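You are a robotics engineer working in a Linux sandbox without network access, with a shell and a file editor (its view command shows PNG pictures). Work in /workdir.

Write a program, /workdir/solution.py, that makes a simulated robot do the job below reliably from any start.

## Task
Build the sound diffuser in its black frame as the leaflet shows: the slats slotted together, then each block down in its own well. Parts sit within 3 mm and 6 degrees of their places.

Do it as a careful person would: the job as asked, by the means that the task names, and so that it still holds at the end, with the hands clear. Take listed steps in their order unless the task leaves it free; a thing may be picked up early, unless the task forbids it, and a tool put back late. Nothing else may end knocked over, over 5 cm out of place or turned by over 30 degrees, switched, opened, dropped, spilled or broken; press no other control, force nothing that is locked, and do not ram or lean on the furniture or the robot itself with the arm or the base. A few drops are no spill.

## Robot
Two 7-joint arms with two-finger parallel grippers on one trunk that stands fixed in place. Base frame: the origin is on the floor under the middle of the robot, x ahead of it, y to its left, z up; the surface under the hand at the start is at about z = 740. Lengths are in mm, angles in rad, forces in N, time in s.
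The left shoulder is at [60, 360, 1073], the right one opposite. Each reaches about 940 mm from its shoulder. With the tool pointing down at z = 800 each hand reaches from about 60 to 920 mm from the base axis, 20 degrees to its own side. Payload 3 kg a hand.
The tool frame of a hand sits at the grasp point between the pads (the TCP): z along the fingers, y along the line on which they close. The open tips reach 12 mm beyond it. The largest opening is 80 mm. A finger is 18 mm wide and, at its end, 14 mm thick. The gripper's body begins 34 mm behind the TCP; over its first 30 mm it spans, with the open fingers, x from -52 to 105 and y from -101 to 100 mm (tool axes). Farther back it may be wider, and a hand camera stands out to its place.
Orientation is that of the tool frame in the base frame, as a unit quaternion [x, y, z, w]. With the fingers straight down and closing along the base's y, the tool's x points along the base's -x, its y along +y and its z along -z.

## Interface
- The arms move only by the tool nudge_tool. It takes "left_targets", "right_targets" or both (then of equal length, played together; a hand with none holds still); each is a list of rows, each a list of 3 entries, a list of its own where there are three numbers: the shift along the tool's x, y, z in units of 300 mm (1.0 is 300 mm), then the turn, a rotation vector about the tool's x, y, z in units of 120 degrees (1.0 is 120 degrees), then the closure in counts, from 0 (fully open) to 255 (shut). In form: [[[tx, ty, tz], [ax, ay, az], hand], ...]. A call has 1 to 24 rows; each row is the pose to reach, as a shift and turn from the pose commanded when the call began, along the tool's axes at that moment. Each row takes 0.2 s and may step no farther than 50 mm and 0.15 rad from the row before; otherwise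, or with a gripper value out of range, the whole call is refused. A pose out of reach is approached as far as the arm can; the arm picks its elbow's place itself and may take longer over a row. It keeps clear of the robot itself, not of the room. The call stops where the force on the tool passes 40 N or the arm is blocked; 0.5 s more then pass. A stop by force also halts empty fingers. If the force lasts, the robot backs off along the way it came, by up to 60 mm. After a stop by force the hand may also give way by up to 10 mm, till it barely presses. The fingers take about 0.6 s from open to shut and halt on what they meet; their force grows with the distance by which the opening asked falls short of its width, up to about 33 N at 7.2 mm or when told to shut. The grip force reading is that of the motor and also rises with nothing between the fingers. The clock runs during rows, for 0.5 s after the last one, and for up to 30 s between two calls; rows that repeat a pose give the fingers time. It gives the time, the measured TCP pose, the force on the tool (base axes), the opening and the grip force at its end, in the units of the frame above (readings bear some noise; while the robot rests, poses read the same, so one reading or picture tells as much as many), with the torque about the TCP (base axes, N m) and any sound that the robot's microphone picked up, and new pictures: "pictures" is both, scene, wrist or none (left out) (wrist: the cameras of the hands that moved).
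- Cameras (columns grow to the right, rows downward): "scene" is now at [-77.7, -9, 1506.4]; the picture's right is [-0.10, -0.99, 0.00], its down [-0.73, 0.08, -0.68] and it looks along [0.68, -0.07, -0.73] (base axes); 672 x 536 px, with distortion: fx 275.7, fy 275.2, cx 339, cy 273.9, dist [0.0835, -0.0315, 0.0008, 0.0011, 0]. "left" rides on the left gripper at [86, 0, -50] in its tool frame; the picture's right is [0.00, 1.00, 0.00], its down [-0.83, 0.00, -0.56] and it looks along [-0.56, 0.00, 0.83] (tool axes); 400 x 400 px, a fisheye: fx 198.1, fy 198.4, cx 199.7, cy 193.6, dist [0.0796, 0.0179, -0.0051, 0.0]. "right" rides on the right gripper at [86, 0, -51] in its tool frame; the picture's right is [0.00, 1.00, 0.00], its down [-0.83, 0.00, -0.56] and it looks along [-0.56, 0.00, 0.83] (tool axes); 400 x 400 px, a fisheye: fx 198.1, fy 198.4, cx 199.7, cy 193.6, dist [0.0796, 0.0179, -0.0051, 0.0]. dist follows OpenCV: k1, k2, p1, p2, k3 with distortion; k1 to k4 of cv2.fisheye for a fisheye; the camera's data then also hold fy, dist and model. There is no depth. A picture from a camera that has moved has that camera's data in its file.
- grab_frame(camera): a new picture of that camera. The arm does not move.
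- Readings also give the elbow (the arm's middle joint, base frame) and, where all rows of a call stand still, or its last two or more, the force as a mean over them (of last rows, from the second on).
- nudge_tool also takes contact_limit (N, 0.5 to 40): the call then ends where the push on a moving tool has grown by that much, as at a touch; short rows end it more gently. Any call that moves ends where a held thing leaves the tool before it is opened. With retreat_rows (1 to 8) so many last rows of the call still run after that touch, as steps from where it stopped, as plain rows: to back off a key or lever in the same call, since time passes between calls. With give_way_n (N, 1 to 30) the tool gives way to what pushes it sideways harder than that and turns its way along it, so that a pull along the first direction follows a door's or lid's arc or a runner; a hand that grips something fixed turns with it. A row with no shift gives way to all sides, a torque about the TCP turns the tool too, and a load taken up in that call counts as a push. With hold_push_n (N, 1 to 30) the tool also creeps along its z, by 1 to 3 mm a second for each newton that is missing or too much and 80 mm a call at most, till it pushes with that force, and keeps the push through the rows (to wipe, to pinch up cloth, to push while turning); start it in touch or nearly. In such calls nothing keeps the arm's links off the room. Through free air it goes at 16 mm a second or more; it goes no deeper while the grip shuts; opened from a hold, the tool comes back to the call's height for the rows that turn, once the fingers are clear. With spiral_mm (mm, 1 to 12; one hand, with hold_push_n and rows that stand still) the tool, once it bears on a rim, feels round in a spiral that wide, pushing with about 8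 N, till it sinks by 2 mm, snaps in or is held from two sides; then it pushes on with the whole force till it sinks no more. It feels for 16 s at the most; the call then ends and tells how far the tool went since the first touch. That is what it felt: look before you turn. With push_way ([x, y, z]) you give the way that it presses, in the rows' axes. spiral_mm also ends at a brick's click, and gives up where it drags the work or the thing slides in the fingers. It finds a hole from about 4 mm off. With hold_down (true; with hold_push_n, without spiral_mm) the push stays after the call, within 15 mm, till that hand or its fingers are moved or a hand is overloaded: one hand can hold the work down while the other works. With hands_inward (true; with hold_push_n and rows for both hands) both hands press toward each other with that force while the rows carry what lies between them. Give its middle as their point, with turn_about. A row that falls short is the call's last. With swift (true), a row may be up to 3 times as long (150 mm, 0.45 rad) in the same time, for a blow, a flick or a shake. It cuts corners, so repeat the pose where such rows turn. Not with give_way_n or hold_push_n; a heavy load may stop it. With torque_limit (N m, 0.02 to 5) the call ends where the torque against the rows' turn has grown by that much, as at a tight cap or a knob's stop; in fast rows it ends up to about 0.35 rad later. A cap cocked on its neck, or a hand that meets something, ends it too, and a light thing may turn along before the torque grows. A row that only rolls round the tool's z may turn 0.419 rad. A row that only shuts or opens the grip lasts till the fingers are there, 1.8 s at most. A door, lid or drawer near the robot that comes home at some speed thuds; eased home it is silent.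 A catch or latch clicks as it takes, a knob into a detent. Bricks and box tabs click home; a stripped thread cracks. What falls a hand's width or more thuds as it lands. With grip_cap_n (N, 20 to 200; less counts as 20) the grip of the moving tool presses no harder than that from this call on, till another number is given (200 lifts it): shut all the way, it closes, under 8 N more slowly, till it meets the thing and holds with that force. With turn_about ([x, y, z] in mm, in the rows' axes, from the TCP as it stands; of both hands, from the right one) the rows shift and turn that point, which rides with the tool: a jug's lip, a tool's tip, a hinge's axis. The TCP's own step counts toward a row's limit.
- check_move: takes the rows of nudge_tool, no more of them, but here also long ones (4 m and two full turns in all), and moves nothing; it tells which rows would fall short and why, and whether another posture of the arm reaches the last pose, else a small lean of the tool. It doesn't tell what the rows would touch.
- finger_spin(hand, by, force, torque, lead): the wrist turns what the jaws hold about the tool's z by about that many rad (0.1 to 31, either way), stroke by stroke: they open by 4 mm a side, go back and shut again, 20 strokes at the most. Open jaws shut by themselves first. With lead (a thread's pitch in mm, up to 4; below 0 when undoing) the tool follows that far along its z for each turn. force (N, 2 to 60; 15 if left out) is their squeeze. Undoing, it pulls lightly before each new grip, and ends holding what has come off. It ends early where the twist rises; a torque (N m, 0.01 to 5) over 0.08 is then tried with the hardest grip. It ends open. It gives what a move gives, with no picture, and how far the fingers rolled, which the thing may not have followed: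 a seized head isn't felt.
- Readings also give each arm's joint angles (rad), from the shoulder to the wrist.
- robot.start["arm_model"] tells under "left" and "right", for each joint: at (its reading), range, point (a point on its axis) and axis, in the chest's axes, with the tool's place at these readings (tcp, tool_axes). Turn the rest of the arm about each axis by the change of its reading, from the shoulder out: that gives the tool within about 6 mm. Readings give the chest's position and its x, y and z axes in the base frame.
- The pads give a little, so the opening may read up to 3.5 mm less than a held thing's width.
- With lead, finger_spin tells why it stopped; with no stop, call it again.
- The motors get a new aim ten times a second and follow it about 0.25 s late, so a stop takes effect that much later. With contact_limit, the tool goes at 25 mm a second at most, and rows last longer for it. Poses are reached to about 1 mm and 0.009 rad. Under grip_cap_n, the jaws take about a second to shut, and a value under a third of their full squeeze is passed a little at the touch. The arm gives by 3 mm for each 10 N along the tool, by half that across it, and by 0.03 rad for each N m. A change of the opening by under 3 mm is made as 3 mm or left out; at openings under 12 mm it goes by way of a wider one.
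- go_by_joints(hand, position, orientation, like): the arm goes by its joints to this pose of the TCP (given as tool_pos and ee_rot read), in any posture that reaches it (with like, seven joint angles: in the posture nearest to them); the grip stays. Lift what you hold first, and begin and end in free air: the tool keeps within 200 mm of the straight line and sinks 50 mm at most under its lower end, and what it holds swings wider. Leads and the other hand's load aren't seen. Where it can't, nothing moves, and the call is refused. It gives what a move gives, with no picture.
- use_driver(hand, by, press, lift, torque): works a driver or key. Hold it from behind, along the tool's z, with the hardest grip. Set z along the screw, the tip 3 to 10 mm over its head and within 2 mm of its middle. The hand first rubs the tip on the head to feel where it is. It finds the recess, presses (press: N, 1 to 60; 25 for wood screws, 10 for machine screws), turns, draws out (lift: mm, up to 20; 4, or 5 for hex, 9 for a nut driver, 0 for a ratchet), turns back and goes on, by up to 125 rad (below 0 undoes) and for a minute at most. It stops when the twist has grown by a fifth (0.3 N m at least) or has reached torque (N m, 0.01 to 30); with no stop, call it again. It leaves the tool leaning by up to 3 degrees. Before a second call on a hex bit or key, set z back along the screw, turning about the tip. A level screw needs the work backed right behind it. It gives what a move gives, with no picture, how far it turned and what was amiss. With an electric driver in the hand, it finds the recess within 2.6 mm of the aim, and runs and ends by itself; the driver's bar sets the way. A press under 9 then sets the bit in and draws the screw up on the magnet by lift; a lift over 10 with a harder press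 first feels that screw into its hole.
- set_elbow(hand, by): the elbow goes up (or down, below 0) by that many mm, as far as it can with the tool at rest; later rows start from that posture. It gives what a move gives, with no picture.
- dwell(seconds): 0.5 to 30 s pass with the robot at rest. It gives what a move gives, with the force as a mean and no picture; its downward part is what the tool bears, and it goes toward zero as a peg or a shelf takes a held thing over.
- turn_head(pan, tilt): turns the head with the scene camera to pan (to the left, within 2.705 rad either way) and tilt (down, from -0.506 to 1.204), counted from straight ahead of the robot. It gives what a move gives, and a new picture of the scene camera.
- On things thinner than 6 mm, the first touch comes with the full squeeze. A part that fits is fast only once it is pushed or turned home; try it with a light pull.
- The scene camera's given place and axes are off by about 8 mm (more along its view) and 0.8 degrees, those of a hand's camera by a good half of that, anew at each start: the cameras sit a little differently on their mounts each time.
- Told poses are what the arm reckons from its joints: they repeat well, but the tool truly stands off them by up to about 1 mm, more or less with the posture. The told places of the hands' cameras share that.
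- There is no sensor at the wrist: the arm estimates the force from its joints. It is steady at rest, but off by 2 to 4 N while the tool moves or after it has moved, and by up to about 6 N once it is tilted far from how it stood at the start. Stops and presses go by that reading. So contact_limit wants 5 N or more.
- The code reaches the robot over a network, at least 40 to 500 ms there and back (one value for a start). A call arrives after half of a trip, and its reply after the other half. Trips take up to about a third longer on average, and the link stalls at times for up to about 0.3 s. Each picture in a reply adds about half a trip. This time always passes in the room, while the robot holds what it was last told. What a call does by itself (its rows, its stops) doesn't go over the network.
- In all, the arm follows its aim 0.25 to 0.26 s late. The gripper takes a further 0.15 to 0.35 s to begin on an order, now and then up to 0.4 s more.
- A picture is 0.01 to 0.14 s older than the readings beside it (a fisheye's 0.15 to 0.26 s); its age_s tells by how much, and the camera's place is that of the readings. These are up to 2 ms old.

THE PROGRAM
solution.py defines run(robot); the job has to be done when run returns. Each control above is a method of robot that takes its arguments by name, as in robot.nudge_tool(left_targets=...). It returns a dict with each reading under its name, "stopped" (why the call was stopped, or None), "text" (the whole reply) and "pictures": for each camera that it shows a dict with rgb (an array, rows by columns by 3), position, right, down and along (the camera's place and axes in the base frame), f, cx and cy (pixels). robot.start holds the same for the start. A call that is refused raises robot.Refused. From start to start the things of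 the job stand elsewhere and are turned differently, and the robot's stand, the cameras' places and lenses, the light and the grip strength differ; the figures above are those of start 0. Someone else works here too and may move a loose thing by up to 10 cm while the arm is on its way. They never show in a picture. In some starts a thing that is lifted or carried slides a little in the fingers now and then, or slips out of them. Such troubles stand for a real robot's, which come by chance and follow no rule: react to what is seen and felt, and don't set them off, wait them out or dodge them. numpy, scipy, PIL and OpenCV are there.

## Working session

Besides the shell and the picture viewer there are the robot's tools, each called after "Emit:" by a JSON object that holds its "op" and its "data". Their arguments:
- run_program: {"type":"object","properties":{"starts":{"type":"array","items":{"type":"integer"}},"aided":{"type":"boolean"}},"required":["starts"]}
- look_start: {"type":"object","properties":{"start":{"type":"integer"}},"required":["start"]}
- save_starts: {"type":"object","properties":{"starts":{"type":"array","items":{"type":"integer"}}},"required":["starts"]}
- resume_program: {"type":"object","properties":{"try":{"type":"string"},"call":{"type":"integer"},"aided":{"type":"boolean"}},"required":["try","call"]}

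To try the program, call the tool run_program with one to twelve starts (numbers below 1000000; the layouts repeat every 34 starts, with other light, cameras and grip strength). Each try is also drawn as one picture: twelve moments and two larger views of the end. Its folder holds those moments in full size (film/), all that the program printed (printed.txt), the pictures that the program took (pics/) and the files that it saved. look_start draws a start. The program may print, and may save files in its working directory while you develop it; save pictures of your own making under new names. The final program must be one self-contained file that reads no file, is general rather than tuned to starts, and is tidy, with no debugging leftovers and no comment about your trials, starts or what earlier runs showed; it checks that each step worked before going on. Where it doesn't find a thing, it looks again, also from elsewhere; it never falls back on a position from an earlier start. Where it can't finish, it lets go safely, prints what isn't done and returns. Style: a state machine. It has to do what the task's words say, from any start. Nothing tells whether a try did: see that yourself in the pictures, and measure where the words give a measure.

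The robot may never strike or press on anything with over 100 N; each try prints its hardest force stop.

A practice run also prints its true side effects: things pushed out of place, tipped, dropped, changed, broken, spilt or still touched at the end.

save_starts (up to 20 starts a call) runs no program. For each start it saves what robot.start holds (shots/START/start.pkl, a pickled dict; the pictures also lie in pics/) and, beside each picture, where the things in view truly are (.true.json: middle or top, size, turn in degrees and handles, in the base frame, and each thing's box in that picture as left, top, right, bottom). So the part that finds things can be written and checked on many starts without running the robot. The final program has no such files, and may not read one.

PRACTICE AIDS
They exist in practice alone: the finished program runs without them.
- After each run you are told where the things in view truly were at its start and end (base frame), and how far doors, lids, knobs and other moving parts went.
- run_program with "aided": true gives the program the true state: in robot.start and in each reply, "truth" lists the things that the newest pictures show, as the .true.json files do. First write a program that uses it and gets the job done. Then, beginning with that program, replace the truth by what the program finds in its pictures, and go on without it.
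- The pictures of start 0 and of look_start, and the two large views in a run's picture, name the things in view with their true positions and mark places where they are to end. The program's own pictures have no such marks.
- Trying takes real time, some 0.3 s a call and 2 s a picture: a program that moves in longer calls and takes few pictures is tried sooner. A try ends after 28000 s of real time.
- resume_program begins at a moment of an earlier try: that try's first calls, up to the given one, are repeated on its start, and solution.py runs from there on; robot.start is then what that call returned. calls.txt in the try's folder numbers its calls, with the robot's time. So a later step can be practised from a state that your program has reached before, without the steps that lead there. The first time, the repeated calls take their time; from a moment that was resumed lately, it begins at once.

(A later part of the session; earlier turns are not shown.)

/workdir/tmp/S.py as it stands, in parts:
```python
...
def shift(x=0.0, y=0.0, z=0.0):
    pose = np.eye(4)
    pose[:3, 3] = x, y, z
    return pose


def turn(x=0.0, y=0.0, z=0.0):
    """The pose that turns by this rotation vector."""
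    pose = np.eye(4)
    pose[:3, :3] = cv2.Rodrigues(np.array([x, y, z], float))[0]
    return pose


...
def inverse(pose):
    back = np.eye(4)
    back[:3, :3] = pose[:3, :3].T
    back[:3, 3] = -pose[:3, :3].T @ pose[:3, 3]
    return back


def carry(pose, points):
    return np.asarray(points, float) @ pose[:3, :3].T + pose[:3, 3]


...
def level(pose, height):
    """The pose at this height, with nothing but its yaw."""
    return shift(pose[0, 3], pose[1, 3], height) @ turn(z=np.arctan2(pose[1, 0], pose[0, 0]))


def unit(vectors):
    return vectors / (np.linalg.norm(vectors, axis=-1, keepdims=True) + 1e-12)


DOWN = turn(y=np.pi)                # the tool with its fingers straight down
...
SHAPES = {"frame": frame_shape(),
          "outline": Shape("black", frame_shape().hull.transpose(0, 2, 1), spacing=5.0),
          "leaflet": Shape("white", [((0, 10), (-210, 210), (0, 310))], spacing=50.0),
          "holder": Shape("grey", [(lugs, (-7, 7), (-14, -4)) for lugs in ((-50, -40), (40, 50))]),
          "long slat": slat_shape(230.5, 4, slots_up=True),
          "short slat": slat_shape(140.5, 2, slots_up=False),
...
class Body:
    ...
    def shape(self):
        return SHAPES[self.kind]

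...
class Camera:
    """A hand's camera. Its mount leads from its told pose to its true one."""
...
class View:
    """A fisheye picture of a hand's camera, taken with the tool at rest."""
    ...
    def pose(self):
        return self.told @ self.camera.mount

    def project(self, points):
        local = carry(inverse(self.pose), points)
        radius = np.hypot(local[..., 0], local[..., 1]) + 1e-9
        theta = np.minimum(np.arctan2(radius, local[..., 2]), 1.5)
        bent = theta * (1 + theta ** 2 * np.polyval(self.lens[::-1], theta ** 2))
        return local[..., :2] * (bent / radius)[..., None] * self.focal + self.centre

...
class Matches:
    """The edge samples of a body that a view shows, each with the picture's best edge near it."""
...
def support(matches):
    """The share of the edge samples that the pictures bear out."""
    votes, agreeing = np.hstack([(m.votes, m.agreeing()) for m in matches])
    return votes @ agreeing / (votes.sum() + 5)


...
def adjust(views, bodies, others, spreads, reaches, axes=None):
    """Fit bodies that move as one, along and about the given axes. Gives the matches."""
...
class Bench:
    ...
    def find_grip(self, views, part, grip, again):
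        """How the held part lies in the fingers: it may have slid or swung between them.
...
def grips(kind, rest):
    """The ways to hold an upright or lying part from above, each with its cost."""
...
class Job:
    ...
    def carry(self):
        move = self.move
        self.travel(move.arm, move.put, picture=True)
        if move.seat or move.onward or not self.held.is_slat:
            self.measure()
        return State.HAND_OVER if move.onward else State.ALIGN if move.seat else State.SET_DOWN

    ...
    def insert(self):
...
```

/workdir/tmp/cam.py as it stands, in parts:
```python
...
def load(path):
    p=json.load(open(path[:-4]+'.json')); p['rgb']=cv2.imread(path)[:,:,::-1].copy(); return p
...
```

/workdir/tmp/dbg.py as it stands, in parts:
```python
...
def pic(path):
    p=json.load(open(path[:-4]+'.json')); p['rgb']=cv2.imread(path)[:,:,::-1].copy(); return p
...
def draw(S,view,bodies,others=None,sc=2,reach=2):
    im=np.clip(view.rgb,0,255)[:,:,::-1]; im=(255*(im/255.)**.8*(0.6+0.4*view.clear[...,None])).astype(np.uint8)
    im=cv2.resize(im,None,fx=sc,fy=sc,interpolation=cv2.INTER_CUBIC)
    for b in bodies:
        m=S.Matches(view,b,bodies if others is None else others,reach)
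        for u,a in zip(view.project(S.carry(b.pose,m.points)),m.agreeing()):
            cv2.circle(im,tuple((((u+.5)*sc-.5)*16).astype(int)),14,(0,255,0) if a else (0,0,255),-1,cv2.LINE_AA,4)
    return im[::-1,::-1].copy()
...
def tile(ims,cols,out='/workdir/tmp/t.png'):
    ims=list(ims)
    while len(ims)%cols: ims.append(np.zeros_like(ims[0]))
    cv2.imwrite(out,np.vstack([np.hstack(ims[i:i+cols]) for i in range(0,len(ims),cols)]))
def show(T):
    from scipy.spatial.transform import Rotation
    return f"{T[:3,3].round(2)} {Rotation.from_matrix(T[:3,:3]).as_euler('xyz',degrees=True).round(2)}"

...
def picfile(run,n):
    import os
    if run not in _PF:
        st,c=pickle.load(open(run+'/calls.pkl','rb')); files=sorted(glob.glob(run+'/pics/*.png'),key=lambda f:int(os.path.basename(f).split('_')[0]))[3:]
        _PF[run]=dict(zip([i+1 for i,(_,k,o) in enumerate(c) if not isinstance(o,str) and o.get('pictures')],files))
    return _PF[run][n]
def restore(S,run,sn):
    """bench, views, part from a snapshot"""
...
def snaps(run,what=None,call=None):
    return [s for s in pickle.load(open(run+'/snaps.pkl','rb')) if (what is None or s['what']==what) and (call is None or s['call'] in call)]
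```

```bash
cd /workdir; cat tmp/t24.py; cat tmp/dbg.py; cat tmp/dev.py
```

```text
# views of grip/examine snapshots with overlay: RUN what:call...
import sys; sys.path.insert(0,'/workdir/tmp')
from dbg import *
import S
run='runs/'+sys.argv[1]; ims=[]
for a in sys.argv[2:]:
    what,call,*idx=a.split(':'); sn=[s for s in snaps(run) if s['what']==what and s['call']<=int(call)][-1]; b,V,part=restore(S,run,sn)
    if what=='grip': g=b.find_grip(V,part,sn["extra"],False)
    elif what=='examine': b.examine(V,part,*sn['extra'])
    v=V[int(idx[0]) if idx else 0]
    im=draw(S,v,[part] if part else [],b.bodies,sc=2.5); c=(v.project(part.pose[:3,3]) if part else np.array([200,200])); c=np.clip((1000-c*2.5).astype(int),200,800)
    im=im[c[1]-200:c[1]+200,c[0]-200:c[0]+200].copy(); cv2.putText(im,f"{sn['call']}",(5,20),0,.7,(255,255,0),2); ims.append(im)
tile(ims,min(len(ims),4))
import sys,json,glob,pickle,time
import numpy as np, cv2
np.set_printoptions(suppress=True,precision=2,linewidth=200)
def pic(path):
    p=json.load(open(path[:-4]+'.json')); p['rgb']=cv2.imread(path)[:,:,::-1].copy(); return p
def mkview(S,path,cam,opening=80):
    p=pic(path); told=np.eye(4); told[:3,:3]=np.array([p['right'],p['down'],p['along']]).T; told[:3,3]=p['position']
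    nom=np.eye(4); nom[:3,:3]=np.array([[0,1,0],[-.827,0,-.562],[-.562,0,.827]]).T; nom[:3,3]=[86,0,-50.5]
    return S.View(p,cam,told@np.linalg.inv(nom),opening)
def draw(S,view,bodies,others=None,sc=2,reach=2):
    im=np.clip(view.rgb,0,255)[:,:,::-1]; im=(255*(im/255.)**.8*(0.6+0.4*view.clear[...,None])).astype(np.uint8)
    im=cv2.resize(im,None,fx=sc,fy=sc,interpolation=cv2.INTER_CUBIC)
    for b in bodies:
        m=S.Matches(view,b,bodies if others is None else others,reach)
        for u,a in zip(view.project(S.carry(b.pose,m.points)),m.agreeing()):
            cv2.circle(im,tuple((((u+.5)*sc-.5)*16).astype(int)),14,(0,255,0) if a else (0,0,255),-1,cv2.LINE_AA,4)
    return im[::-1,::-1].copy()
PAL={'wood':(60,140,190),'white':(255,255,255),'grey':(150,150,150),'black':(90,0,0),'orange':(0,100,255),'green':(0,200,0),'brown':(120,0,160),'yellow':(0,255,255)}
def classes(view):
    return sum(view.shares[k][...,None]*np.array(c) for k,c in PAL.items()).astype(np.uint8)[::-1,::-1].copy()
def tile(ims,cols,out='/workdir/tmp/t.png'):
    ims=list(ims)
    while len(ims)%cols: ims.append(np.zeros_like(ims[0]))
    cv2.imwrite(out,np.vstack([np.hstack(ims[i:i+cols]) for i in range(0,len(ims),cols)]))
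def show(T):
    from scipy.spatial.transform import Rotation
    return f"{T[:3,3].round(2)} {Rotation.from_matrix(T[:3,:3]).as_euler('xyz',degrees=True).round(2)}"

_VC={}; _PF={}
def picfile(run,n):
    import os
    if run not in _PF:
        st,c=pickle.load(open(run+'/calls.pkl','rb')); files=sorted(glob.glob(run+'/pics/*.png'),key=lambda f:int(os.path.basename(f).split('_')[0]))[3:]
        _PF[run]=dict(zip([i+1 for i,(_,k,o) in enumerate(c) if not isinstance(o,str) and o.get('pictures')],files))
    return _PF[run][n]
def restore(S,run,sn):
    """bench, views, part from a snapshot"""
    b=S.Bench()
    if sn['frame'] is not None: b.set_frame(sn['frame'].copy())
    if sn['leaflet'] is not None: b.leaflet=S.Body('leaflet',sn['leaflet'])
    for s,p in zip(b.seats,sn['seats']):
        if p is not None: s.part=S.Body(s.kind,p.copy())
    b.loose=[S.Body(k,p.copy()) for k,p in sn['loose']]
    views=[]
    for (n,h),tool,op,mount in sn['views']:
        if (run,n) not in _VC:
            if len(_VC)>40: _VC.clear()
            cam=S.Camera(); cam.mount=mount; _VC[run,n]=S.View(pic(picfile(run,n)),cam,tool,op); _VC[run,n].tag=(n,h)
        views.append(_VC[run,n])
    part=None
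    if sn['part']: part=b.bodies[sn['part'][2]] if sn['part'][2] is not None else S.Body(sn['part'][0],sn['part'][1].copy())
    return b,views,part
def snaps(run,what=None,call=None):
    return [s for s in pickle.load(open(run+'/snaps.pkl','rb')) if (what is None or s['what']==what) and (call is None or s['call'] in call)]


# ======================= development add-on (not part of the final file) =======================
import pickle as _pk, time as _tm
np.set_printoptions(suppress=True, precision=2, linewidth=200)
_LOG = []; _RNG = []
def _p(*a): _LOG.append(' '.join(str(x) for x in a))
def _sh(T): return f"{T[:3,3].round(1)}{Rotation.from_matrix(T[:3,:3]).as_euler('xyz',degrees=True).round(1)}"
def _wrap(cls, name, after):
    f = getattr(cls, name)
    def g(s, *a, **k):
        pre = [x.pose.copy() for x in a if isinstance(x, Body)]
        r = f(s, *a, **k); after(s, a, k, r, pre); return r
    setattr(cls, name, g)
class _Rec:
    def __init__(s, r): s._r = r; s.start = r.start; s.Refused = r.Refused; s.calls = []; s.t = 0; s.n = 0
    job = None; plan = None; done = 0
    def _due(s, k):
        j = s.job
        if not (s.plan and j.held and 'contact_limit' not in k and j.move.arm.name + '_targets' in k): return False
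        rows = k[j.move.arm.name + '_targets']
        if rows[0][2] < 250 or np.linalg.norm(rows[-1][0]) < 0.05: return False
        s.plan[0] -= 1
        return s.plan[0] < 0
    def _drop(s, k):
        arm = s.job.move.arm; key = arm.name + '_targets'; rows = k[key]; cut = int(s.plan[1] * max(len(rows) - 4, 1)); s.plan = None; s.done += 1
        g = round(255 * (1 - (arm.width + 8) / 80))
        if _DROP.get('scatter') and s.lifting:
            R = _RNG[0]; part = s.job.held; low = s.job.move.grip
            T = shift(*R.uniform(-1, 1, 2) * _DROP['scatter'][0]) @ shift(z=R.uniform(*_DROP['scatter'][2])) @ arm.aim @ turn(x=R.uniform(-1, 1) * _DROP['scatter'][1] * DEGREE)
            if _DROP.get('topple') and not part.is_slat: T = shift(z=max(TABLE + 125 - T[2, 3], 0)) @ level(T @ DOWN, T[2, 3]) @ turn(z=R.uniform(-0.5, 0.5)) @ DOWN @ turn(y=0.9)
            if part.is_slat: T[1, 3] = arm.aim[1, 3] + R.normal(0, 3)
            up = shift(z=T[2, 3] - arm.aim[2, 3]) @ arm.aim
            rows = arm._rows(arm.between(arm.aim, up) + arm.between(up, T) + [T] * 3)[key]; cut = len(rows) - 2; g = 90
            if not part.is_slat: g = 0
        s._r.nudge_tool(**{key: rows[:cut] + [[r[0], r[1], g] for r in rows[cut:cut + 3]]})
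        o = s._r.nudge_tool(**{key: [[[0, 0, 0], [0, 0, 0], 255]] * 2})
        _p('   DROPPED on purpose at', o[arm.name + '_tool_pos'])
        o['stopped'] = 'the held thing left the tool'; return o
    def __getattr__(s, n):
        def g(**k):
            s.n += 1
            try: o = s._drop(k) if n == 'nudge_tool' and s._due(k) else getattr(s._r, n)(**k)
            except s._r.Refused as e:
                s.calls.append((n, k, str(e))); _p('REFUSED', n, e); raise
            c = dict(o); c.pop('truth', None)
            if c.get('pictures'): c['pictures'] = {h: {kk: vv for kk, vv in p.items() if kk != 'rgb'} for h, p in c['pictures'].items()}
            s.calls.append((n, k, c)); s.t = o.get('time_s', s.t)
            if n == 'check_move' and 'fall short' in o['text']: _p('   check', o['text'][:300])
            if n == 'go_by_joints': _p('   joints', k['hand'], o[k['hand'] + '_elbow'])
            return o
        return g
_SNAP = []
def _snap(what, b, views, part=None, extra=None):
    bodies = b.bodies
    _SNAP.append(dict(what=what, call=_ROB[0].n, views=[(v.tag, v.tool, v.opening_, v.camera.mount.copy()) for v in views],
        frame=b.frame and b.frame.pose.copy(), leaflet=b.leaflet and b.leaflet.pose.copy(), seats=[s.part and s.part.pose.copy() for s in b.seats] if False else [None if s.part is None else s.part.pose.copy() for s in b.seats],
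        loose=[(p.kind, p.pose.copy()) for p in b.loose], part=None if part is None else (part.kind, part.pose.copy(), bodies.index(part) if part in bodies else None), extra=extra))
_ROB = []
def _pre(cls, name, before):
    f = getattr(cls, name)
    def g(s, *a, **k):
        before(s, a, k); return f(s, *a, **k)
    setattr(cls, name, g)
def _hooks(rob):
    _ROB.append(rob)
    def vw(s, a, k, r, p): r.tag = (rob.n, s.name); r.opening_ = s.width
    _wrap(Arm, 'view', vw)
    _pre(Bench, 'track_frame', lambda s, a, k: _snap('frame', s, a[0], None, (a[1:], k)))
    _pre(Bench, 'find_parts', lambda s, a, k: _snap('parts', s, s.views, None, a + tuple(k.values())))
    _pre(Bench, 'judge_guess', lambda s, a, k: (_snap('judge', s, s.views, None, [(g.kind, g.pose.copy()) for g in s.guesses]), _p('   guess', s.guesses[0].kind, _sh(s.guesses[0].pose), round(s.guesses[0].mark, 2), 'of', len(s.guesses)), setattr(s, 'g0', s.guesses[0]), setattr(s, 'l0', list(s.loose))))
    _wrap(Bench, 'judge_guess', lambda s, a, k, r, p: _p('   judged', round(s.g0.mark, 2), [f'{b.kind} {_sh(b.pose)} {b.mark:.2f}' for b in s.loose if b not in s.l0], 'missing', dict(s.missing)))
    _pre(Bench, 'find_grip', lambda s, a, k: _snap('grip', s, a[0], a[1], a[2]))
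    _pre(Bench, 'examine', lambda s, a, k: len(a[0]) <= 3 and _snap('examine', s, a[0], a[1], a[2:]))
    _wrap(Bench, 'track_frame', lambda s, a, k, r, p: _p('   frame', round(r, 2), _sh(s.frame.pose)))
    _wrap(Bench, 'calibrate', lambda s, a, k, r, p: _p('   mount', r, _sh(a[0][0].camera.mount), _sh(s.frame.pose)))
    _wrap(Bench, 'find_leaflet', lambda s, a, k, r, p: _p('   leaflet', s.leaflet and _sh(s.leaflet.pose)))
    _wrap(Bench, 'find_parts', lambda s, a, k, r, p: _p('   parts', *[f'\n      {b.kind} {_sh(b.pose)} {getattr(b,"seen",0):.2f}' for b in s.loose], '\n      missing', dict(s.missing)))
    def ex(s, a, k, r, p):
        a[1].seen = r
        if len(a[0]) <= 3: _p('   examine', a[1].kind, round(r, 2), 'moved', _sh(inverse(p[0]) @ a[1].pose))
    _wrap(Bench, 'examine', ex)
    _wrap(Bench, 'find_grip', lambda s, a, k, r, p: _p('   grip', round(support([Matches(a[0][0], a[1], s.bodies, 2)]), 2), 'part moved in tool', _sh(inverse(r) @ a[2])))
    def fo(s, a, k, r, p):
        if len(a) > 1 and a[1] or k.get('touch'):
            _p('   touch', a[1] if len(a) > 1 else k.get('touch'), 'STOP' if r else 'free', 'short of end', (s.pose[:3, 3] - a[0][-1][:3, 3]).round(1), 'F', s.reply[s.name + '_contact_force'], 'T', s.reply[s.name + '_torque'])
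    _wrap(Arm, 'follow', fo)
    for st in State:
        n = st.name.lower()
        if hasattr(Job, n):
            def mk(n, f):
                def g(s):
                    t = _tm.process_time(); _p(f'#{len(rob.calls)} t{rob.t:.0f}', n.upper()); r = f(s); t = _tm.process_time() - t
                    if t > 3: _p(f'   cpu {t:.0f}')
                    m = s.move
                    if n == 'plan' and m and r is State.APPROACH:
                        _p('==', m.arm.name, m.seat.name if m.seat else ('handover ' if m.onward else 'aside ') + m.part.kind, 'from', _sh(m.start), 'to', _sh(m.goal), 'grip', _sh(m.grip @ DOWN), 'cost', round(m.cost, 1), 'open', round(m.opening), 'slant', round(m.slant / DEGREE))
                    if n == 'plan' and m and r is State.APPROACH:
                        rob.plan = None
                        if any(w in m.part.kind for w in _DROP['kinds']) and (m.seat or not _DROP.get('topple')) and (m.start[0, 3] < 690 or not _DROP.get('topple') or _RNG[0].random() < 0.4) and rob.done < _DROP['most'] and _RNG[0].random() < _DROP['p']:
                            rob.plan = [0, 0.7 * _RNG[0].random()] if _RNG[0].random() < _DROP['lift'] else [1, _RNG[0].uniform(_DROP.get('late', 0), 1)]
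                        rob.lifting = bool(rob.plan and rob.plan[0] == 0)
                        if _DROP['until'] and _DROP['until'] in s.bench.open_seats[0].kind: return State.FINISH
                    if n == 'insert': _p('   end at', _sh(inverse(m.goal) @ m.arm.pose @ inverse(m.grip)), 'tries', s.tries)
                    if n == 'grasp': _p('   width', m.arm.width)
                    return r
                return g
            setattr(Job, n, mk(n, getattr(Job, n)))
    _wrap(Job, 'trouble', lambda s, a, k, r, p: _p('!!! TROUBLE', a[0]))
def run(robot):
    import warnings; warnings.simplefilter('ignore')
    rob = _Rec(robot); _hooks(rob); Job.MOST_TROUBLES = 14 + _DROP['most']
    _RNG.append(np.random.default_rng(_DROP['seed'] + int(robot.start['pictures']['scene']['rgb'][::40, ::40].sum())))
    import builtins
    g = globals(); g['print'] = lambda *a: builtins.print(*a) if not str(a[0]).startswith('Placed') else None
    rob.job = Job(rob)
    try: rob.job.run()
    finally:
        open('log.txt', 'w').write('\n'.join(_LOG) + '\n')
        st = dict(robot.start); st.pop('pictures', None); st.pop('truth', None)
        _pk.dump(_SNAP, open('snaps.pkl', 'wb'))
        _pk.dump((st, rob.calls), open('calls.pkl', 'wb'))
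```

```bash
cd /workdir; cat > tmp/t40.py <<'E'
# grip snapshots: raw crop, prior overlay, fitted overlay
import sys; sys.path.insert(0,'/workdir/tmp')
from dbg import *
import S
ims=[]
for a in sys.argv[1:]:
    run,call,again=a.split(':'); run='runs/'+run; sn=[s for s in snaps(run) if s['what']=='grip' and s['call']<=int(call)][-1]; b,V,part=restore(S,run,sn)
    v=V[0]; part.pose=v.tool@S.inverse(sn['extra']); c=v.project(part.pose[:3,3]); c=np.clip((1200-c*3).astype(int),220,980)
    cr=lambda im: im[c[1]-220:c[1]+220,c[0]-220:c[0]+220].copy()
    ims+= [cr(draw(S,v,[],b.bodies,sc=3)), cr(draw(S,v,[part],b.bodies,sc=3))]
    g=b.find_grip(V,part,sn["extra"],again=='1'); ims.append(cr(draw(S,v,[part],b.bodies,sc=3)))
    print(sn['call'],show(S.inverse(g)@sn['extra']))
tile(ims,3)
E
rm -f tmp/t.png; python3 tmp/t40.py 028_start104:410:0 028_start104:413:1 028_start109:413:0
```

```text
410 [-1.16 -0.58 -0.76] [ 0.04 -0.11  0.  ]
413 [-4.29  0.23  7.51] [-0.   14.33 -0.  ]
413 [-1.49 -0.2  -0.75] [-0.15  1.02  0.06]
```

View /workdir/tmp/t.png

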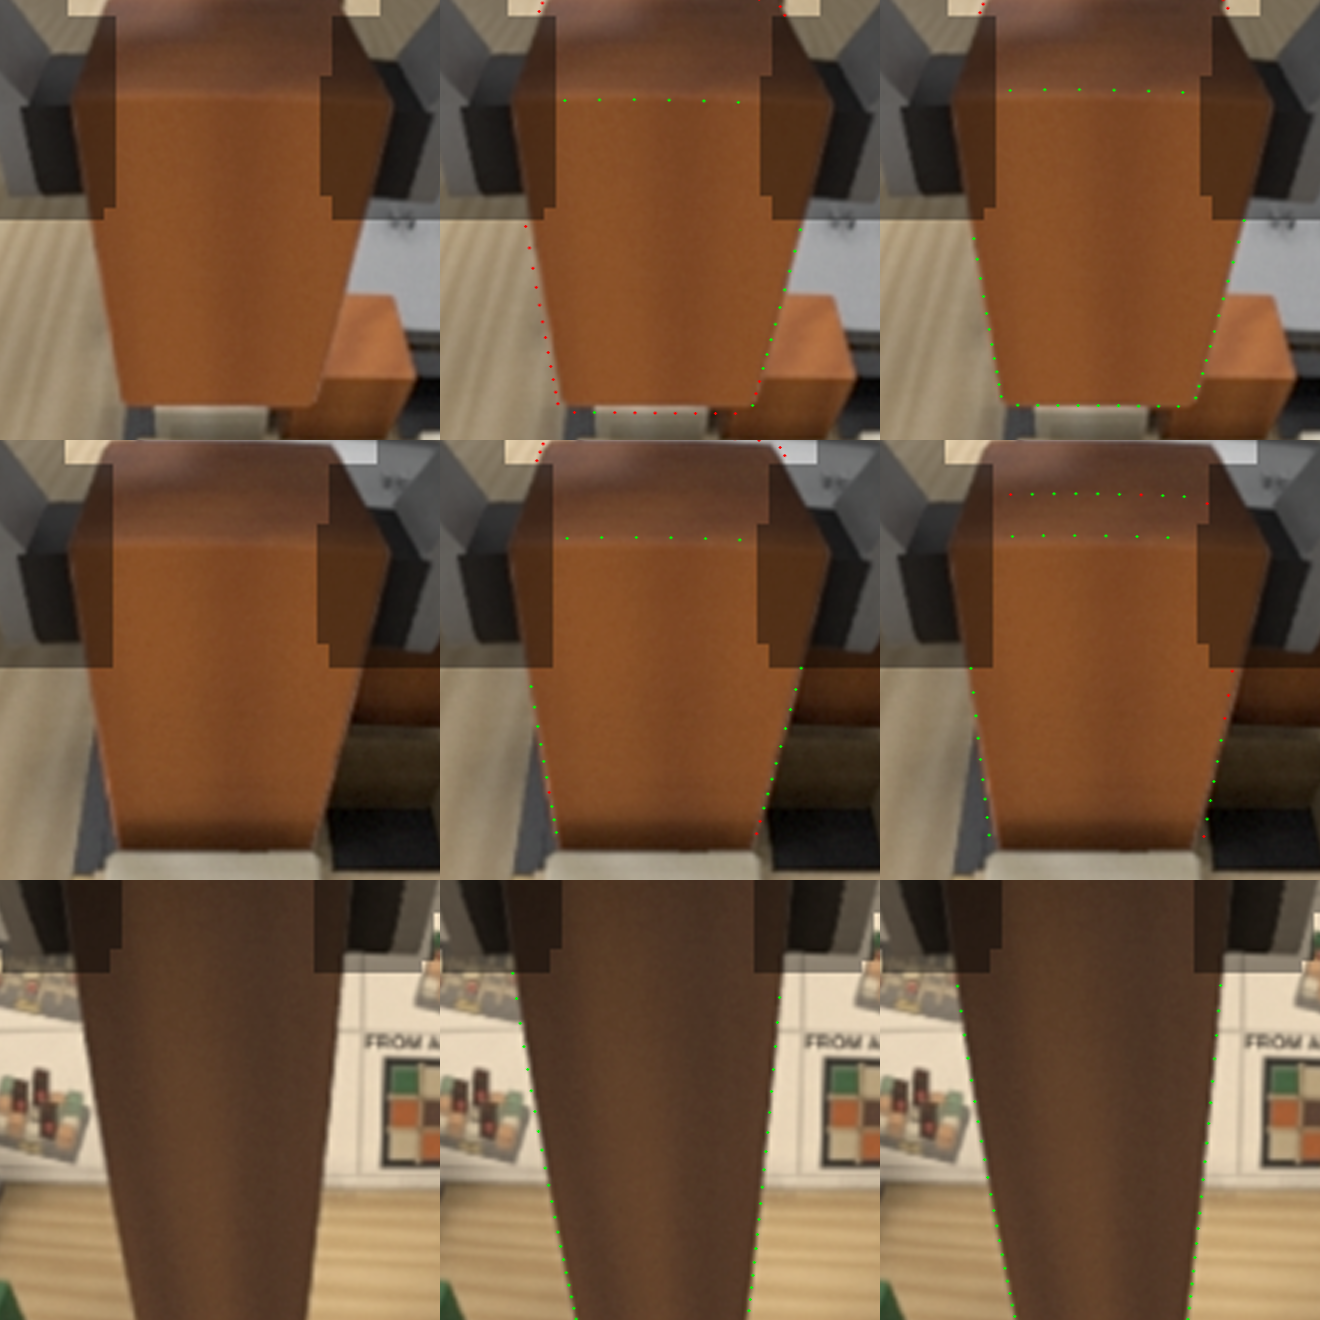

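```bash
cd /workdir; cat > tmp/t41.py <<'E'
import glob,re,numpy as np
num=lambda s:[float(x) for x in re.findall(r'-?\d+\.?\d*',s)]
n=0
for f in sorted(glob.glob('runs/0[12]*/log.txt')):
    run=f.split('/')[1]
    if run[:3]<'018': continue
    L=open(f).read().split('\n'); st=None
    for i,l in enumerate(L):
        if l.startswith('=='): what=' '.join(l.split()[1:4])
        if l.startswith('#'): st=l.split()
        if l.startswith('   grip') and st[-1]=='ALIGN':
            n+=1; v=num(l)
            if np.linalg.norm(v[1:4])>2.5 or abs(v[5])>2:
                nx=[x.strip()[:48] for x in L[i+1:i+14] if 'end at' in x or x.startswith('   grip')][:2]
                print(run,st[0],what,v,nx)
print(n)
E
python3 tmp/t41.py
```

```text
018_start62 #165 right white block, [0.81, -2.2, 0.1, 2.1, 0.0, 1.5, -0.0] ['end at [ 0.1  0.2 -0.9][ 0.   0.1 -0.2] tries 0']
018_start62 #498 left brown block, [0.6, -0.1, 0.1, 7.4, -0.0, 0.4, 0.0] ['end at [ 0.5 -0.3 -5.2][ 0.   0.3 -0.2] tries 0']
018_start66 #128 left short slat, [0.7, 3.7, -0.4, -0.2, -0.0, 0.5, 0.1] ['end at [0.1 0.  1.1][ 0.  -0.2 -0.1] tries 0']
019_start69 #162 right short slat, [0.65, -0.5, 0.2, 2.8, 0.0, 0.9, -0.0] ['end at [ 0.7  0.4 -0.8][-0.   0.1 -0.2] tries 0']
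019_start71 #325 right white block, [0.74, 4.1, -0.3, -3.8, 0.0, -2.9, -0.0] ['grip 0.69 part moved in tool [-3.4  0.3  0.5][ 0', 'end at [ 3.3  0.4 32.6][ 0.  -3.9  0.2] tries 1']
019_start71 #333 right white block, [0.79, -0.7, 0.1, 3.2, 0.0, 5.9, 0.0] ['end at [ 0.4 -0.1 -1.1][-0.  -0.1  0.2] tries 1']
019_start71 #365 right orange block, [0.64, -3.8, 0.2, 7.4, -0.0, 15.5, 0.0] ['grip 0.66 part moved in tool [-0.8 -0.2 -0. ][-0', 'end at [ 0.1  1.2 32.7][-0.2 -0.2  0.1] tries 1']
019_start71 #379 right orange block, [0.62, -1.7, 0.1, 2.2, 0.0, -2.3, -0.0] ['grip 0.68 part moved in tool [ 1.6 -0.1 -1.3][-0', 'end at [-0.9  1.5 32.7][ 0.1 -0.3  0. ] tries 3']
019_start71 #391 right orange block, [0.45, -1.5, -0.0, -2.6, -0.0, -8.9, 0.0] ['grip 0.66 part moved in tool [ 2.2  0.3 -0.8][-0', 'end at [-1.9  1.5 32.7][ 0.3 -3.3 -0.2] tries 5']
019_start74 #312 right white block, [0.74, 4.6, 0.3, -4.1, -0.1, -2.9, 0.1] ['grip 0.66 part moved in tool [ 2.8  0.6 -2. ][-0', 'end at [-3.6  2.1 32.3][-0.2 -0.1 -0.1] tries 1']
019_start74 #320 right white block, [0.71, 6.5, 0.8, -6.0, -0.0, -6.0, 0.0] ['grip 0.72 part moved in tool [-9.5 -2.7  6.2][ 0', 'end at [ 6.2  1.3 33.8][-0.2 -1.9  0.1] tries 2']
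019_start74 #327 right white block, [0.82, -2.9, 0.1, 6.9, 0.0, 9.4, -0.0] ['end at [ 1.6  1.  -0.3][ 0.1 -0.1 -0.1] tries 2']
019_start77 #74 left short slat, [0.7, 0.7, 0.1, -2.6, -0.1, -0.8, 0.1] ['grip 0.72 part moved in tool [ 0.6 -0.2  2. ][ 0', 'end at [2.5 0.1 1.3][-0.  0. -0.] tries 0']
019_start77 #322 right orange block, [0.72, 0.9, 0.2, 10.2, -0.2, -0.3, 0.0] ['end at [ 0.2 -0.1 -5.1][-0.2  0.  -0.2] tries 0']
019_start84 #74 left short slat, [0.85, 2.8, 0.2, -0.2, 0.0, -0.6, 0.1] ['end at [ 0.4  0.  -0.9][-0.  -0.   0.2] tries 0']
019_start84 #441 left brown block, [0.54, 0.6, 0.2, 7.1, -0.0, 0.4, 0.0] ['end at [-0.   0.1 -4.8][-0.1 -0.1  0.3] tries 0']
020_start69 #219 right orange block, [0.85, 0.1, -0.2, 4.8, -0.0, 2.2, 0.0] ['end at [ 0.4 -0.4 -0.4][ 0.2  0.2 -0.4] tries 0']
020_start71 #234 right white block, [0.82, 2.9, -0.0, -2.5, -0.0, -2.2, 0.0] ['end at [0.6 1.  1.7][-0.  -0.6  0. ] tries 0']
020_start71 #308 right orange block, [0.69, 1.9, -0.2, 9.6, -0.1, 1.5, 0.0] ['end at [-0.  -0.2 -5.3][-0.2 -0.1  0.2] tries 0']
020_start71 #422 left brown block, [0.77, 2.7, 0.6, -1.9, 0.0, -1.8, 0.0] ['end at [ 1.  -0.4 -0.7][ 0.3 -0.1 -0.1] tries 0']
020_start71 #439 left brown block, [0.57, -1.8, 0.2, 3.0, -0.0, 6.3, -0.0] ['end at [ 9.8 -1.2  9.1][-0.3 -1.1  0.7] tries 0', 'grip 0.69 part moved in tool [ 2.5 -0.5  5.4][ -']
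020_start71 #450 left brown block, [0.6, -2.1, 0.2, 6.7, -0.0, 2.9, -0.0] ['end at [ 0.1  0.1 -4.9][ 0.3 -0.2 -0.4] tries 1']
020_start86 #166 right white block, [0.8, 3.2, -0.5, -3.3, -0.0, -2.2, -0.0] ['end at [0.5 0.1 2.3][ 0.3 -0.5 -0.2] tries 0']
025_start73 #116 left short slat, [0.65, -1.6, -0.5, 3.5, -0.0, 6.1, -0.0] ['end at [-0.6  0.1 -2.8][ 0.4 -0.5 -0. ] tries 0']
025_start83 #172 left short slat, [0.78, -0.2, -0.3, 3.2, 0.0, 0.2, 0.0] ['end at [0.3 0.2 0.1][ 0.1 -0.1 -0.2] tries 0']
027_start92 #478 left brown block, [0.65, -1.0, 0.1, 7.5, 0.1, 1.4, -0.0] ['end at [ 1.5  0.2 -0.2][-0.1 -0.3  0.1] tries 1']
027_start94 #402 right orange block, [0.65, -0.3, 0.1, 9.3, -0.0, 2.7, 0.0] ['end at [ 0.4  0.4 -5.3][-0.1  0.2  0.1] tries 0']
028_start104 #83 left short slat, [0.83, 0.0, -0.4, 2.6, -0.1, 0.1, 0.1] ['end at [-0.1  0.5 -0.6][-0.1  0.1 -0.2] tries 0']
028_start104 #241 right white block, [0.73, 2.9, -0.3, 2.4, 0.0, -8.8, -0.0] ['end at [-0.1  2.2 -0.9][ 0.3 -0.1  0.2] tries 0']
028_start104 #410 right orange block, [0.7, -4.3, 0.2, 7.5, -0.0, 14.3, -0.0] ['end at [ 0.4  0.1 15.7][ 0.1 -0.1  0.2] tries 0', 'grip 0.54 part moved in tool [ 6.5 -0.  -4.3][  ']
028_start104 #418 right orange block, [0.7, -4.8, 0.1, 6.0, 0.0, 14.6, -0.0] ['end at [ 0.5  0.4 16.1][ 0.  -0.1  0.1] tries 1', 'grip 0.67 part moved in tool [ 5.   0.  -5.9][ -']
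028_start104 #426 right orange block, [0.64, -4.1, 0.2, 6.8, -0.0, 14.6, -0.0] ['end at [ 1.2  0.7 16.1][ 0.2 -0.1 -0.1] tries 2', 'grip 0.54 part moved in tool [ 6.6 -0.5 -4. ][  ']
028_start104 #434 right orange block, [0.62, 1.1, -0.0, 7.8, 0.0, 1.4, -0.0] ['end at [-0.6 -0.4 -5.2][ 0.1  0.2 -0.2] tries 3']
028_start108 #440 left orange block, [0.7, -1.9, -0.1, 4.1, -0.0, 7.6, 0.0] ['end at [ 0.9 -0.1 20. ][-0.1  0.2 -0.1] tries 0', 'grip 0.63 part moved in tool [ 2.2  0.4 -3.7][-0']
028_start108 #448 left orange block, [0.76, -0.3, -0.3, 1.4, 0.0, 3.4, -0.0] ['end at [ 0.8  0.1 -1.8][ 0.1  0.  -0.1] tries 1']
629
```

```bash
cd /workdir; cat > tmp/t42.py <<'E'
# displacement of a held block's foot by the CARRY fit against the first insertion's outcome
import glob,re,sys,numpy as np
sys.path.insert(0,'tmp'); import S
from scipy.spatial.transform import Rotation as R
num=lambda s:[float(x) for x in re.findall(r'-?\d+\.?\d*',s)]
def T(v): M=S.shift(*v[:3]); M[:3,:3]=R.from_euler('xyz',v[3:6],degrees=True).as_matrix(); return M
rows=[]
for f in sorted(glob.glob('runs/0[12]*/log.txt')):
    run=f.split('/')[1]
    if run[:3]<sys.argv[1]: continue
    for chunk in open(f).read().split('\n== ')[1:]:
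        L=chunk.split('\n'); m=re.match(r'(\w+) (\w+) block, row (\d), column (\d) from (.*) to (.*) grip (.*) cost',L[0])
        if not m or 'TROUBLE' in chunk.split('INSERT')[0] or 'INSERT' not in chunk: continue
        start=T(num(m[5])); grip=T(num(m[7]))@S.DOWN
        if start[2,2]<.99: continue
        g=[num(l)[1:] for l in L if l.startswith('   grip')][:2]; e=[num(l) for l in L if 'end at' in l]
        if len(g)<2 or not e: continue
        h=S.SHAPES[m[2]+' block'].size[2]; foot=S.carry(S.inverse(grip),[0,0,-h/2])
        xdir=S.unit((grip[:3,0]*[1,1,0])); 
        def disp(M): return grip[:3,:3]@(S.carry(M,foot)-foot)
        d1=disp(T(g[0])); d2=disp(T(g[1])@T(g[0]))
        ydir=np.cross([0,0,1],xdir)
        rows.append((run,m[1][0],m[2],m[3]+m[4],np.degrees(np.arcsin(grip[:3,2]@xdir)),d1@xdir,d1[2],d2@xdir,d2@ydir,d2[2],len(e),np.array(e[-1][:3])@xdir,np.array(e[-1][:3])@ydir))
for k in ('white','orange','green','brown'):
    A=np.array([r[4:] for r in rows if r[2]==k],float); ok=A[:,6]==1
    print(k,len(A),'fails',(~ok).sum(),'x1 mean/sd',A[ok,1].mean().round(2),A[ok,1].std().round(2),'z1',A[ok,2].mean().round(2),A[ok,2].std().round(2),'x2',A[ok,3].mean().round(2),A[ok,3].std().round(2),'corr(x2,endx)',np.corrcoef(A[ok,3],A[ok,7])[0,1].round(2), 'slope',np.polyfit(A[ok,3],A[ok,7],1).round(2),'endx sd',A[ok,7].std().round(2),'endy',A[ok,8].mean().round(2),A[ok,8].std().round(2))
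    for r in rows:
        if r[2]==k and r[10]>1: print('    ',r[:4],np.round(r[4:],1))
E
python3 tmp/t42.py 018
```

```text
white 107 fails 5 x1 mean/sd -0.93 0.75 z1 -0.03 1.28 x2 -0.88 0.76 corr(x2,endx) -0.04 slope [-0.02 -0.58] endx sd 0.41 endy 0.01 0.48
     ('019_start71', 'r', 'white', '33') [-0.  -1.1  0.   0.8  0.8  3.9  2.  -0.4  0.1]
     ('019_start74', 'r', 'white', '33') [-0.   0.2  0.8  2.6 -1.6  5.   3.  -1.6 -1. ]
     ('020_start72', 'r', 'white', '25') [-0.  -0.2  0.4  0.1 -0.1  0.3  2.  -0.1  0.2]
     ('028_start108', 'r', 'white', '25') [ 5.  -2.4 -0.3 -2.4  0.4 -0.2  2.  -0.3  0.1]
     ('028_start109', 'r', 'white', '12') [-0.  -4.5 -1.1 -4.3 -0.2 -1.2  2.  -0.6 -0.4]
orange 105 fails 5 x1 mean/sd -0.25 0.57 z1 0.57 1.06 x2 0.03 0.6 corr(x2,endx) -0.05 slope [-0.04 -0.46] endx sd 0.46 endy 0.0 0.38
     ('019_start71', 'r', 'orange', '21') [-10.   -0.8   1.4   8.9   0.1  -3.4   7.   -0.4  -2.2]
     ('028_start104', 'r', 'orange', '14') [-0.  -0.4  0.2 -0.3  0.   0.3  2.  -0.2 -0.1]
     ('028_start104', 'r', 'orange', '32') [-0.  -1.3  0.8  7.8  0.4 -5.3  4.   0.4 -0.6]
     ('028_start107', 'r', 'orange', '32') [-0.  -1.   0.9 -0.8 -0.1  0.7  2.  -0.2  0.5]
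     ('028_start108', 'l', 'orange', '32') [-0.  -0.5  1.3  4.7  0.6 -2.4  2.   0.1 -0.8]
green 75 fails 2 x1 mean/sd 0.2 0.73 z1 0.8 0.59 x2 0.25 0.63 corr(x2,endx) 0.2 slope [ 0.16 -0.44] endx sd 0.52 endy 0.12 0.49
     ('027_start94', 'r', 'green', '11') [-0.   0.4  2.   0.6 -0.6  2.1  2.  -0.   0.2]
     ('028_start108', 'r', 'green', '11') [-0.  -2.9 -0.4 -2.8  0.5 -0.3  2.  -0.3 -0.6]
brown 67 fails 4 x1 mean/sd 0.1 0.76 z1 0.8 0.82 x2 0.5 0.86 corr(x2,endx) -0.14 slope [-0.09 -0.27] endx sd 0.53 endy 0.17 0.45
     ('020_start71', 'l', 'brown', '34') [ 5.  -0.5  0.5  8.4  0.3 -2.1  2.   0.1  0.1]
     ('027_start92', 'l', 'brown', '34') [-0.  -1.4 -3.1 -1.3 -0.5 -3.   2.   1.5  0.2]
     ('028_start107', 'l', 'brown', '22') [-0.  -1.5  2.   1.6  0.4  2.2  2.  -1.   0.5]
     ('028_start109', 'l', 'brown', '13') [-20.   -3.2  -3.4  -3.1  -0.4  -3.7   6.   -1.7   0.8]
```

```bash
cd /workdir; cat > tmp/t43.py <<'E'
# collect first CARRY grip snapshots of blocks that started upright -> tmp/grips.pkl
import sys,re; sys.path.insert(0,'/workdir/tmp')
from dbg import *
import dbg,S
out=[]
for run in sorted(glob.glob('runs/0[12]*_start*')):
    if run[5:8]<'018': continue
    try: SN=snaps(run); log=open(run+'/log.txt').read()
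    except Exception: continue
    calls={}
    for chunk in log.split('\n== ')[1:]:
        m=re.match(r'(\w+) (\w+) block, row',chunk); 
        if not m or 'INSERT' not in chunk or 'TROUBLE' in chunk.split('INSERT')[0]: continue
        calls[int(re.search(r'#(\d+) t\d+ ALIGN',chunk)[1])]=chunk.count('end at')
    cams={}
    for sn in SN:
        if sn['what']=='frame' and len(sn['views'])==1 and len(cams.get(sn['views'][0][0][1],S.Camera()).table_colours)<6:
            (n,h),tool,op,mount=sn['views'][0]; S.View(pic(picfile(run,n)),cams.setdefault(h,S.Camera()),tool,op)
    for sn in SN:
        if sn['what']=='grip' and sn['call'] in calls and sn['part'][0].endswith('block'):
            (n,h),tool,op,mount=sn['views'][0]
            out.append((run,sn,picfile(run,n),list(cams[h].table_colours) if h in cams else [],calls[sn['call']]))
pickle.dump(out,open('tmp/grips.pkl','wb')); print(len(out))
E
time python3 tmp/t43.py
cat > tmp/t44.py <<'E'
import sys; sys.path.insert(0,'/workdir/tmp')
from dbg import *
import S
from S import *
def A(self, views, part, grip): return self.find_grip(views,part,grip,False)
def mk(starts,tight,bonus,good=0.72):
  def B(self, views, part, grip):
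    tool, best = views[0].tool, (0.35, grip)
    if tight:
        part.pose = tool @ inverse(grip)
        found = support(adjust(views, [part], self.bodies, tight, (6, 3, 2, 2), tool))
        if found+bonus>best[0]: best = found + bonus, inverse(part.pose) @ tool
    for slide, swing, sp in starts:
        if best[0] > good: break
        part.pose = shift(z=-slide) @ tool @ turn(y=swing) @ inverse(grip)
        found = support(adjust(views, [part], self.bodies, sp, (10, 6, 3, 2, 2), shift(*tool[:3,3])@level(tool@DOWN,0)@shift(0,0,0) if False else tool))
        if found > best[0]: best = found + 0.03, inverse(part.pose) @ tool
    part.pose = tool @ inverse(best[1])
    return best[1]
  return B
F=[3,1,3,.005,.04,.005]; G=[1,1,3,.005,.005,.005]; 
old=[(s,w,F) for s,w in ((0, 0), (6, 0), (0, 0.15), (0, -0.15), (6, 0.3), (6, -0.3), (-8, 0), (-16, 0))]
V={'A':A,'B':mk(old,[.6,.6,.6,.004,.002,.004],.09),'C':mk([(0,0,[3,1,3,.005,.002,.005]),(6,0,[3,1,3,.005,.002,.005])]+old,None,0),
   'D':mk([(0,0,[.3,1,3,.005,.002,.005]),(6,0,[.3,1,3,.005,.002,.005])]+old,None,0)}
exec(open('tmp/variants.py').read()) if len(sys.argv)>3 else None
D=pickle.load(open('tmp/grips.pkl','rb')); part_i,parts=map(int,sys.argv[1].split('/')); names=sys.argv[2].split(',')
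res=[]
for run,sn,f,tc,tries in D[part_i::parts]:
    s=dict(sn); s['views']=[]; b,_,part=restore(S,run,s); (n,h),tool,op,mount=sn['views'][0]
    cam=Camera(); cam.mount=mount; cam.table_colours=list(tc); v=View(pic(f),cam,tool,op); g0=sn['extra']
    P0=tool@inverse(g0)
    if P0[2,2]<.99: continue
    foot=[0,0,-part.shape.size[2]/2]; x=unit(tool[:3,0]*[1,1,0]); r={}
    for nm in names:
        for pn,pert in (('0',np.eye(4)),('slide5',None),('swing',None)):
            pr=P0 if pn=='0' else shift(z=5)@P0 if pn=='slide5' else shift(z=4)@tool@turn(y=.07)@inverse(g0)
            g=V[nm](b,[v],part,inverse(pr)@tool); d=carry(tool@inverse(g),foot)-carry(P0,foot)
            r[nm,pn]=(d@x,d[2],support([Matches(v,part,b.bodies,2)]))
    res.append((run[5:],sn['call'],part.kind,tries,r))
pickle.dump(res,open(f'tmp/res{part_i}.pkl','wb'))
E
cat > tmp/t45.py <<'E'
import pickle,numpy as np
np.set_printoptions(suppress=True,precision=2,linewidth=200)
R=pickle.load(open('tmp/res0.pkl','rb'))+pickle.load(open('tmp/res1.pkl','rb'))
for key in R[0][4]:
    s=f'{key[0]} {key[1]:7s}'
    for k in ('white','orange','green','brown'):
        A=np.array([r[4][key] for r in R if k in r[2]]); m=np.median(A,0)
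        s+=f' | {k[:2]} x{m[0]:+.1f} sd{A[:,0].std():.2f} out{(abs(A[:,0]-m[0])>1.5).sum():2d} z{m[1]:+.1f} out{(abs(A[:,1]-m[1])>3).sum():2d} s{m[2]:.2f}'
    print(s)
E
(time python3 tmp/t44.py 0/2 A,B,C,D) 2>&1 | tail -3 & python3 tmp/t44.py 1/2 A,B,C,D; wait; python3 tmp/t45.py
```

```text
361
real	1m30.259s
user	1m28.737s
sys	0m0.241s
A 0       | wh x-0.8 sd0.84 out 6 z+0.3 out 4 s0.79 | or x-0.3 sd0.58 out 2 z+0.6 out 3 s0.77 | gr x+0.2 sd0.76 out 4 z+0.9 out 0 s0.87 | br x+0.0 sd0.89 out 6 z+0.9 out 3 s0.80
A slide5  | wh x-0.7 sd0.80 out 4 z+0.4 out 3 s0.79 | or x-0.2 sd0.58 out 2 z+0.9 out 3 s0.76 | gr x+0.3 sd0.78 out 4 z+0.9 out 0 s0.87 | br x+0.4 sd0.83 out 5 z+1.2 out 3 s0.82
A swing   | wh x-0.5 sd1.18 out11 z+0.4 out 5 s0.79 | or x-0.2 sd0.62 out 4 z+0.7 out 3 s0.76 | gr x+0.3 sd0.88 out 6 z+0.9 out 0 s0.88 | br x+0.4 sd0.77 out 5 z+1.1 out 2 s0.81
B 0       | wh x-0.5 sd0.61 out 3 z+0.4 out 5 s0.78 | or x-0.4 sd0.41 out 2 z+0.6 out 3 s0.73 | gr x-0.1 sd0.47 out 1 z+0.7 out 0 s0.87 | br x-0.1 sd0.62 out 4 z+0.4 out 1 s0.74
B slide5  | wh x-0.7 sd0.80 out 4 z+0.4 out 3 s0.79 | or x-0.2 sd0.59 out 2 z+0.9 out 3 s0.76 | gr x+0.4 sd0.74 out 3 z+1.0 out 1 s0.86 | br x+0.4 sd0.83 out 5 z+1.2 out 3 s0.79
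B swing   | wh x-0.5 sd1.20 out12 z+0.4 out 5 s0.79 | or x-0.2 sd0.73 out 6 z+0.7 out 5 s0.76 | gr x+0.3 sd0.95 out 6 z+0.9 out 0 s0.88 | br x+0.4 sd0.88 out 4 z+1.1 out 3 s0.81
C 0       | wh x-0.9 sd0.80 out 6 z+0.3 out 4 s0.79 | or x-0.3 sd0.55 out 2 z+0.8 out 3 s0.74 | gr x+0.0 sd0.67 out 3 z+0.9 out 0 s0.87 | br x+0.1 sd0.75 out 3 z+0.8 out 3 s0.77
C slide5  | wh x-0.7 sd0.82 out 4 z+0.4 out 3 s0.79 | or x-0.3 sd0.52 out 1 z+0.9 out 3 s0.73 | gr x+0.0 sd0.70 out 4 z+1.0 out 0 s0.87 | br x+0.1 sd0.78 out 4 z+1.2 out 3 s0.79
C swing   | wh x-0.4 sd1.89 out10 z+0.4 out 6 s0.78 | or x+0.0 sd0.79 out 5 z+0.7 out 3 s0.71 | gr x+1.1 sd1.08 out12 z+1.0 out 0 s0.76 | br x+0.5 sd1.06 out 9 z+1.1 out 1 s0.79
D 0       | wh x-0.1 sd0.87 out18 z+0.4 out 3 s0.78 | or x-0.1 sd0.39 out 1 z+0.9 out 3 s0.71 | gr x+0.0 sd0.49 out 2 z+1.0 out 0 s0.87 | br x+0.0 sd0.68 out 4 z+0.7 out 3 s0.78
D slide5  | wh x-0.1 sd0.79 out15 z+0.5 out 3 s0.78 | or x-0.1 sd0.34 out 1 z+1.0 out 3 s0.72 | gr x+0.0 sd0.54 out 2 z+1.0 out 0 s0.87 | br x-0.0 sd0.66 out 4 z+1.1 out 4 s0.78
D swing   | wh x-0.5 sd1.18 out11 z+0.4 out 5 s0.79 | or x-0.2 sd0.68 out 5 z+0.7 out 4 s0.76 | gr x+0.3 sd0.88 out 6 z+0.9 out 0 s0.88 | br x+0.4 sd0.77 out 5 z+1.1 out 2 s0.81
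real	0m23.943s
user	0m18.946s
sys	0m3.865s
```

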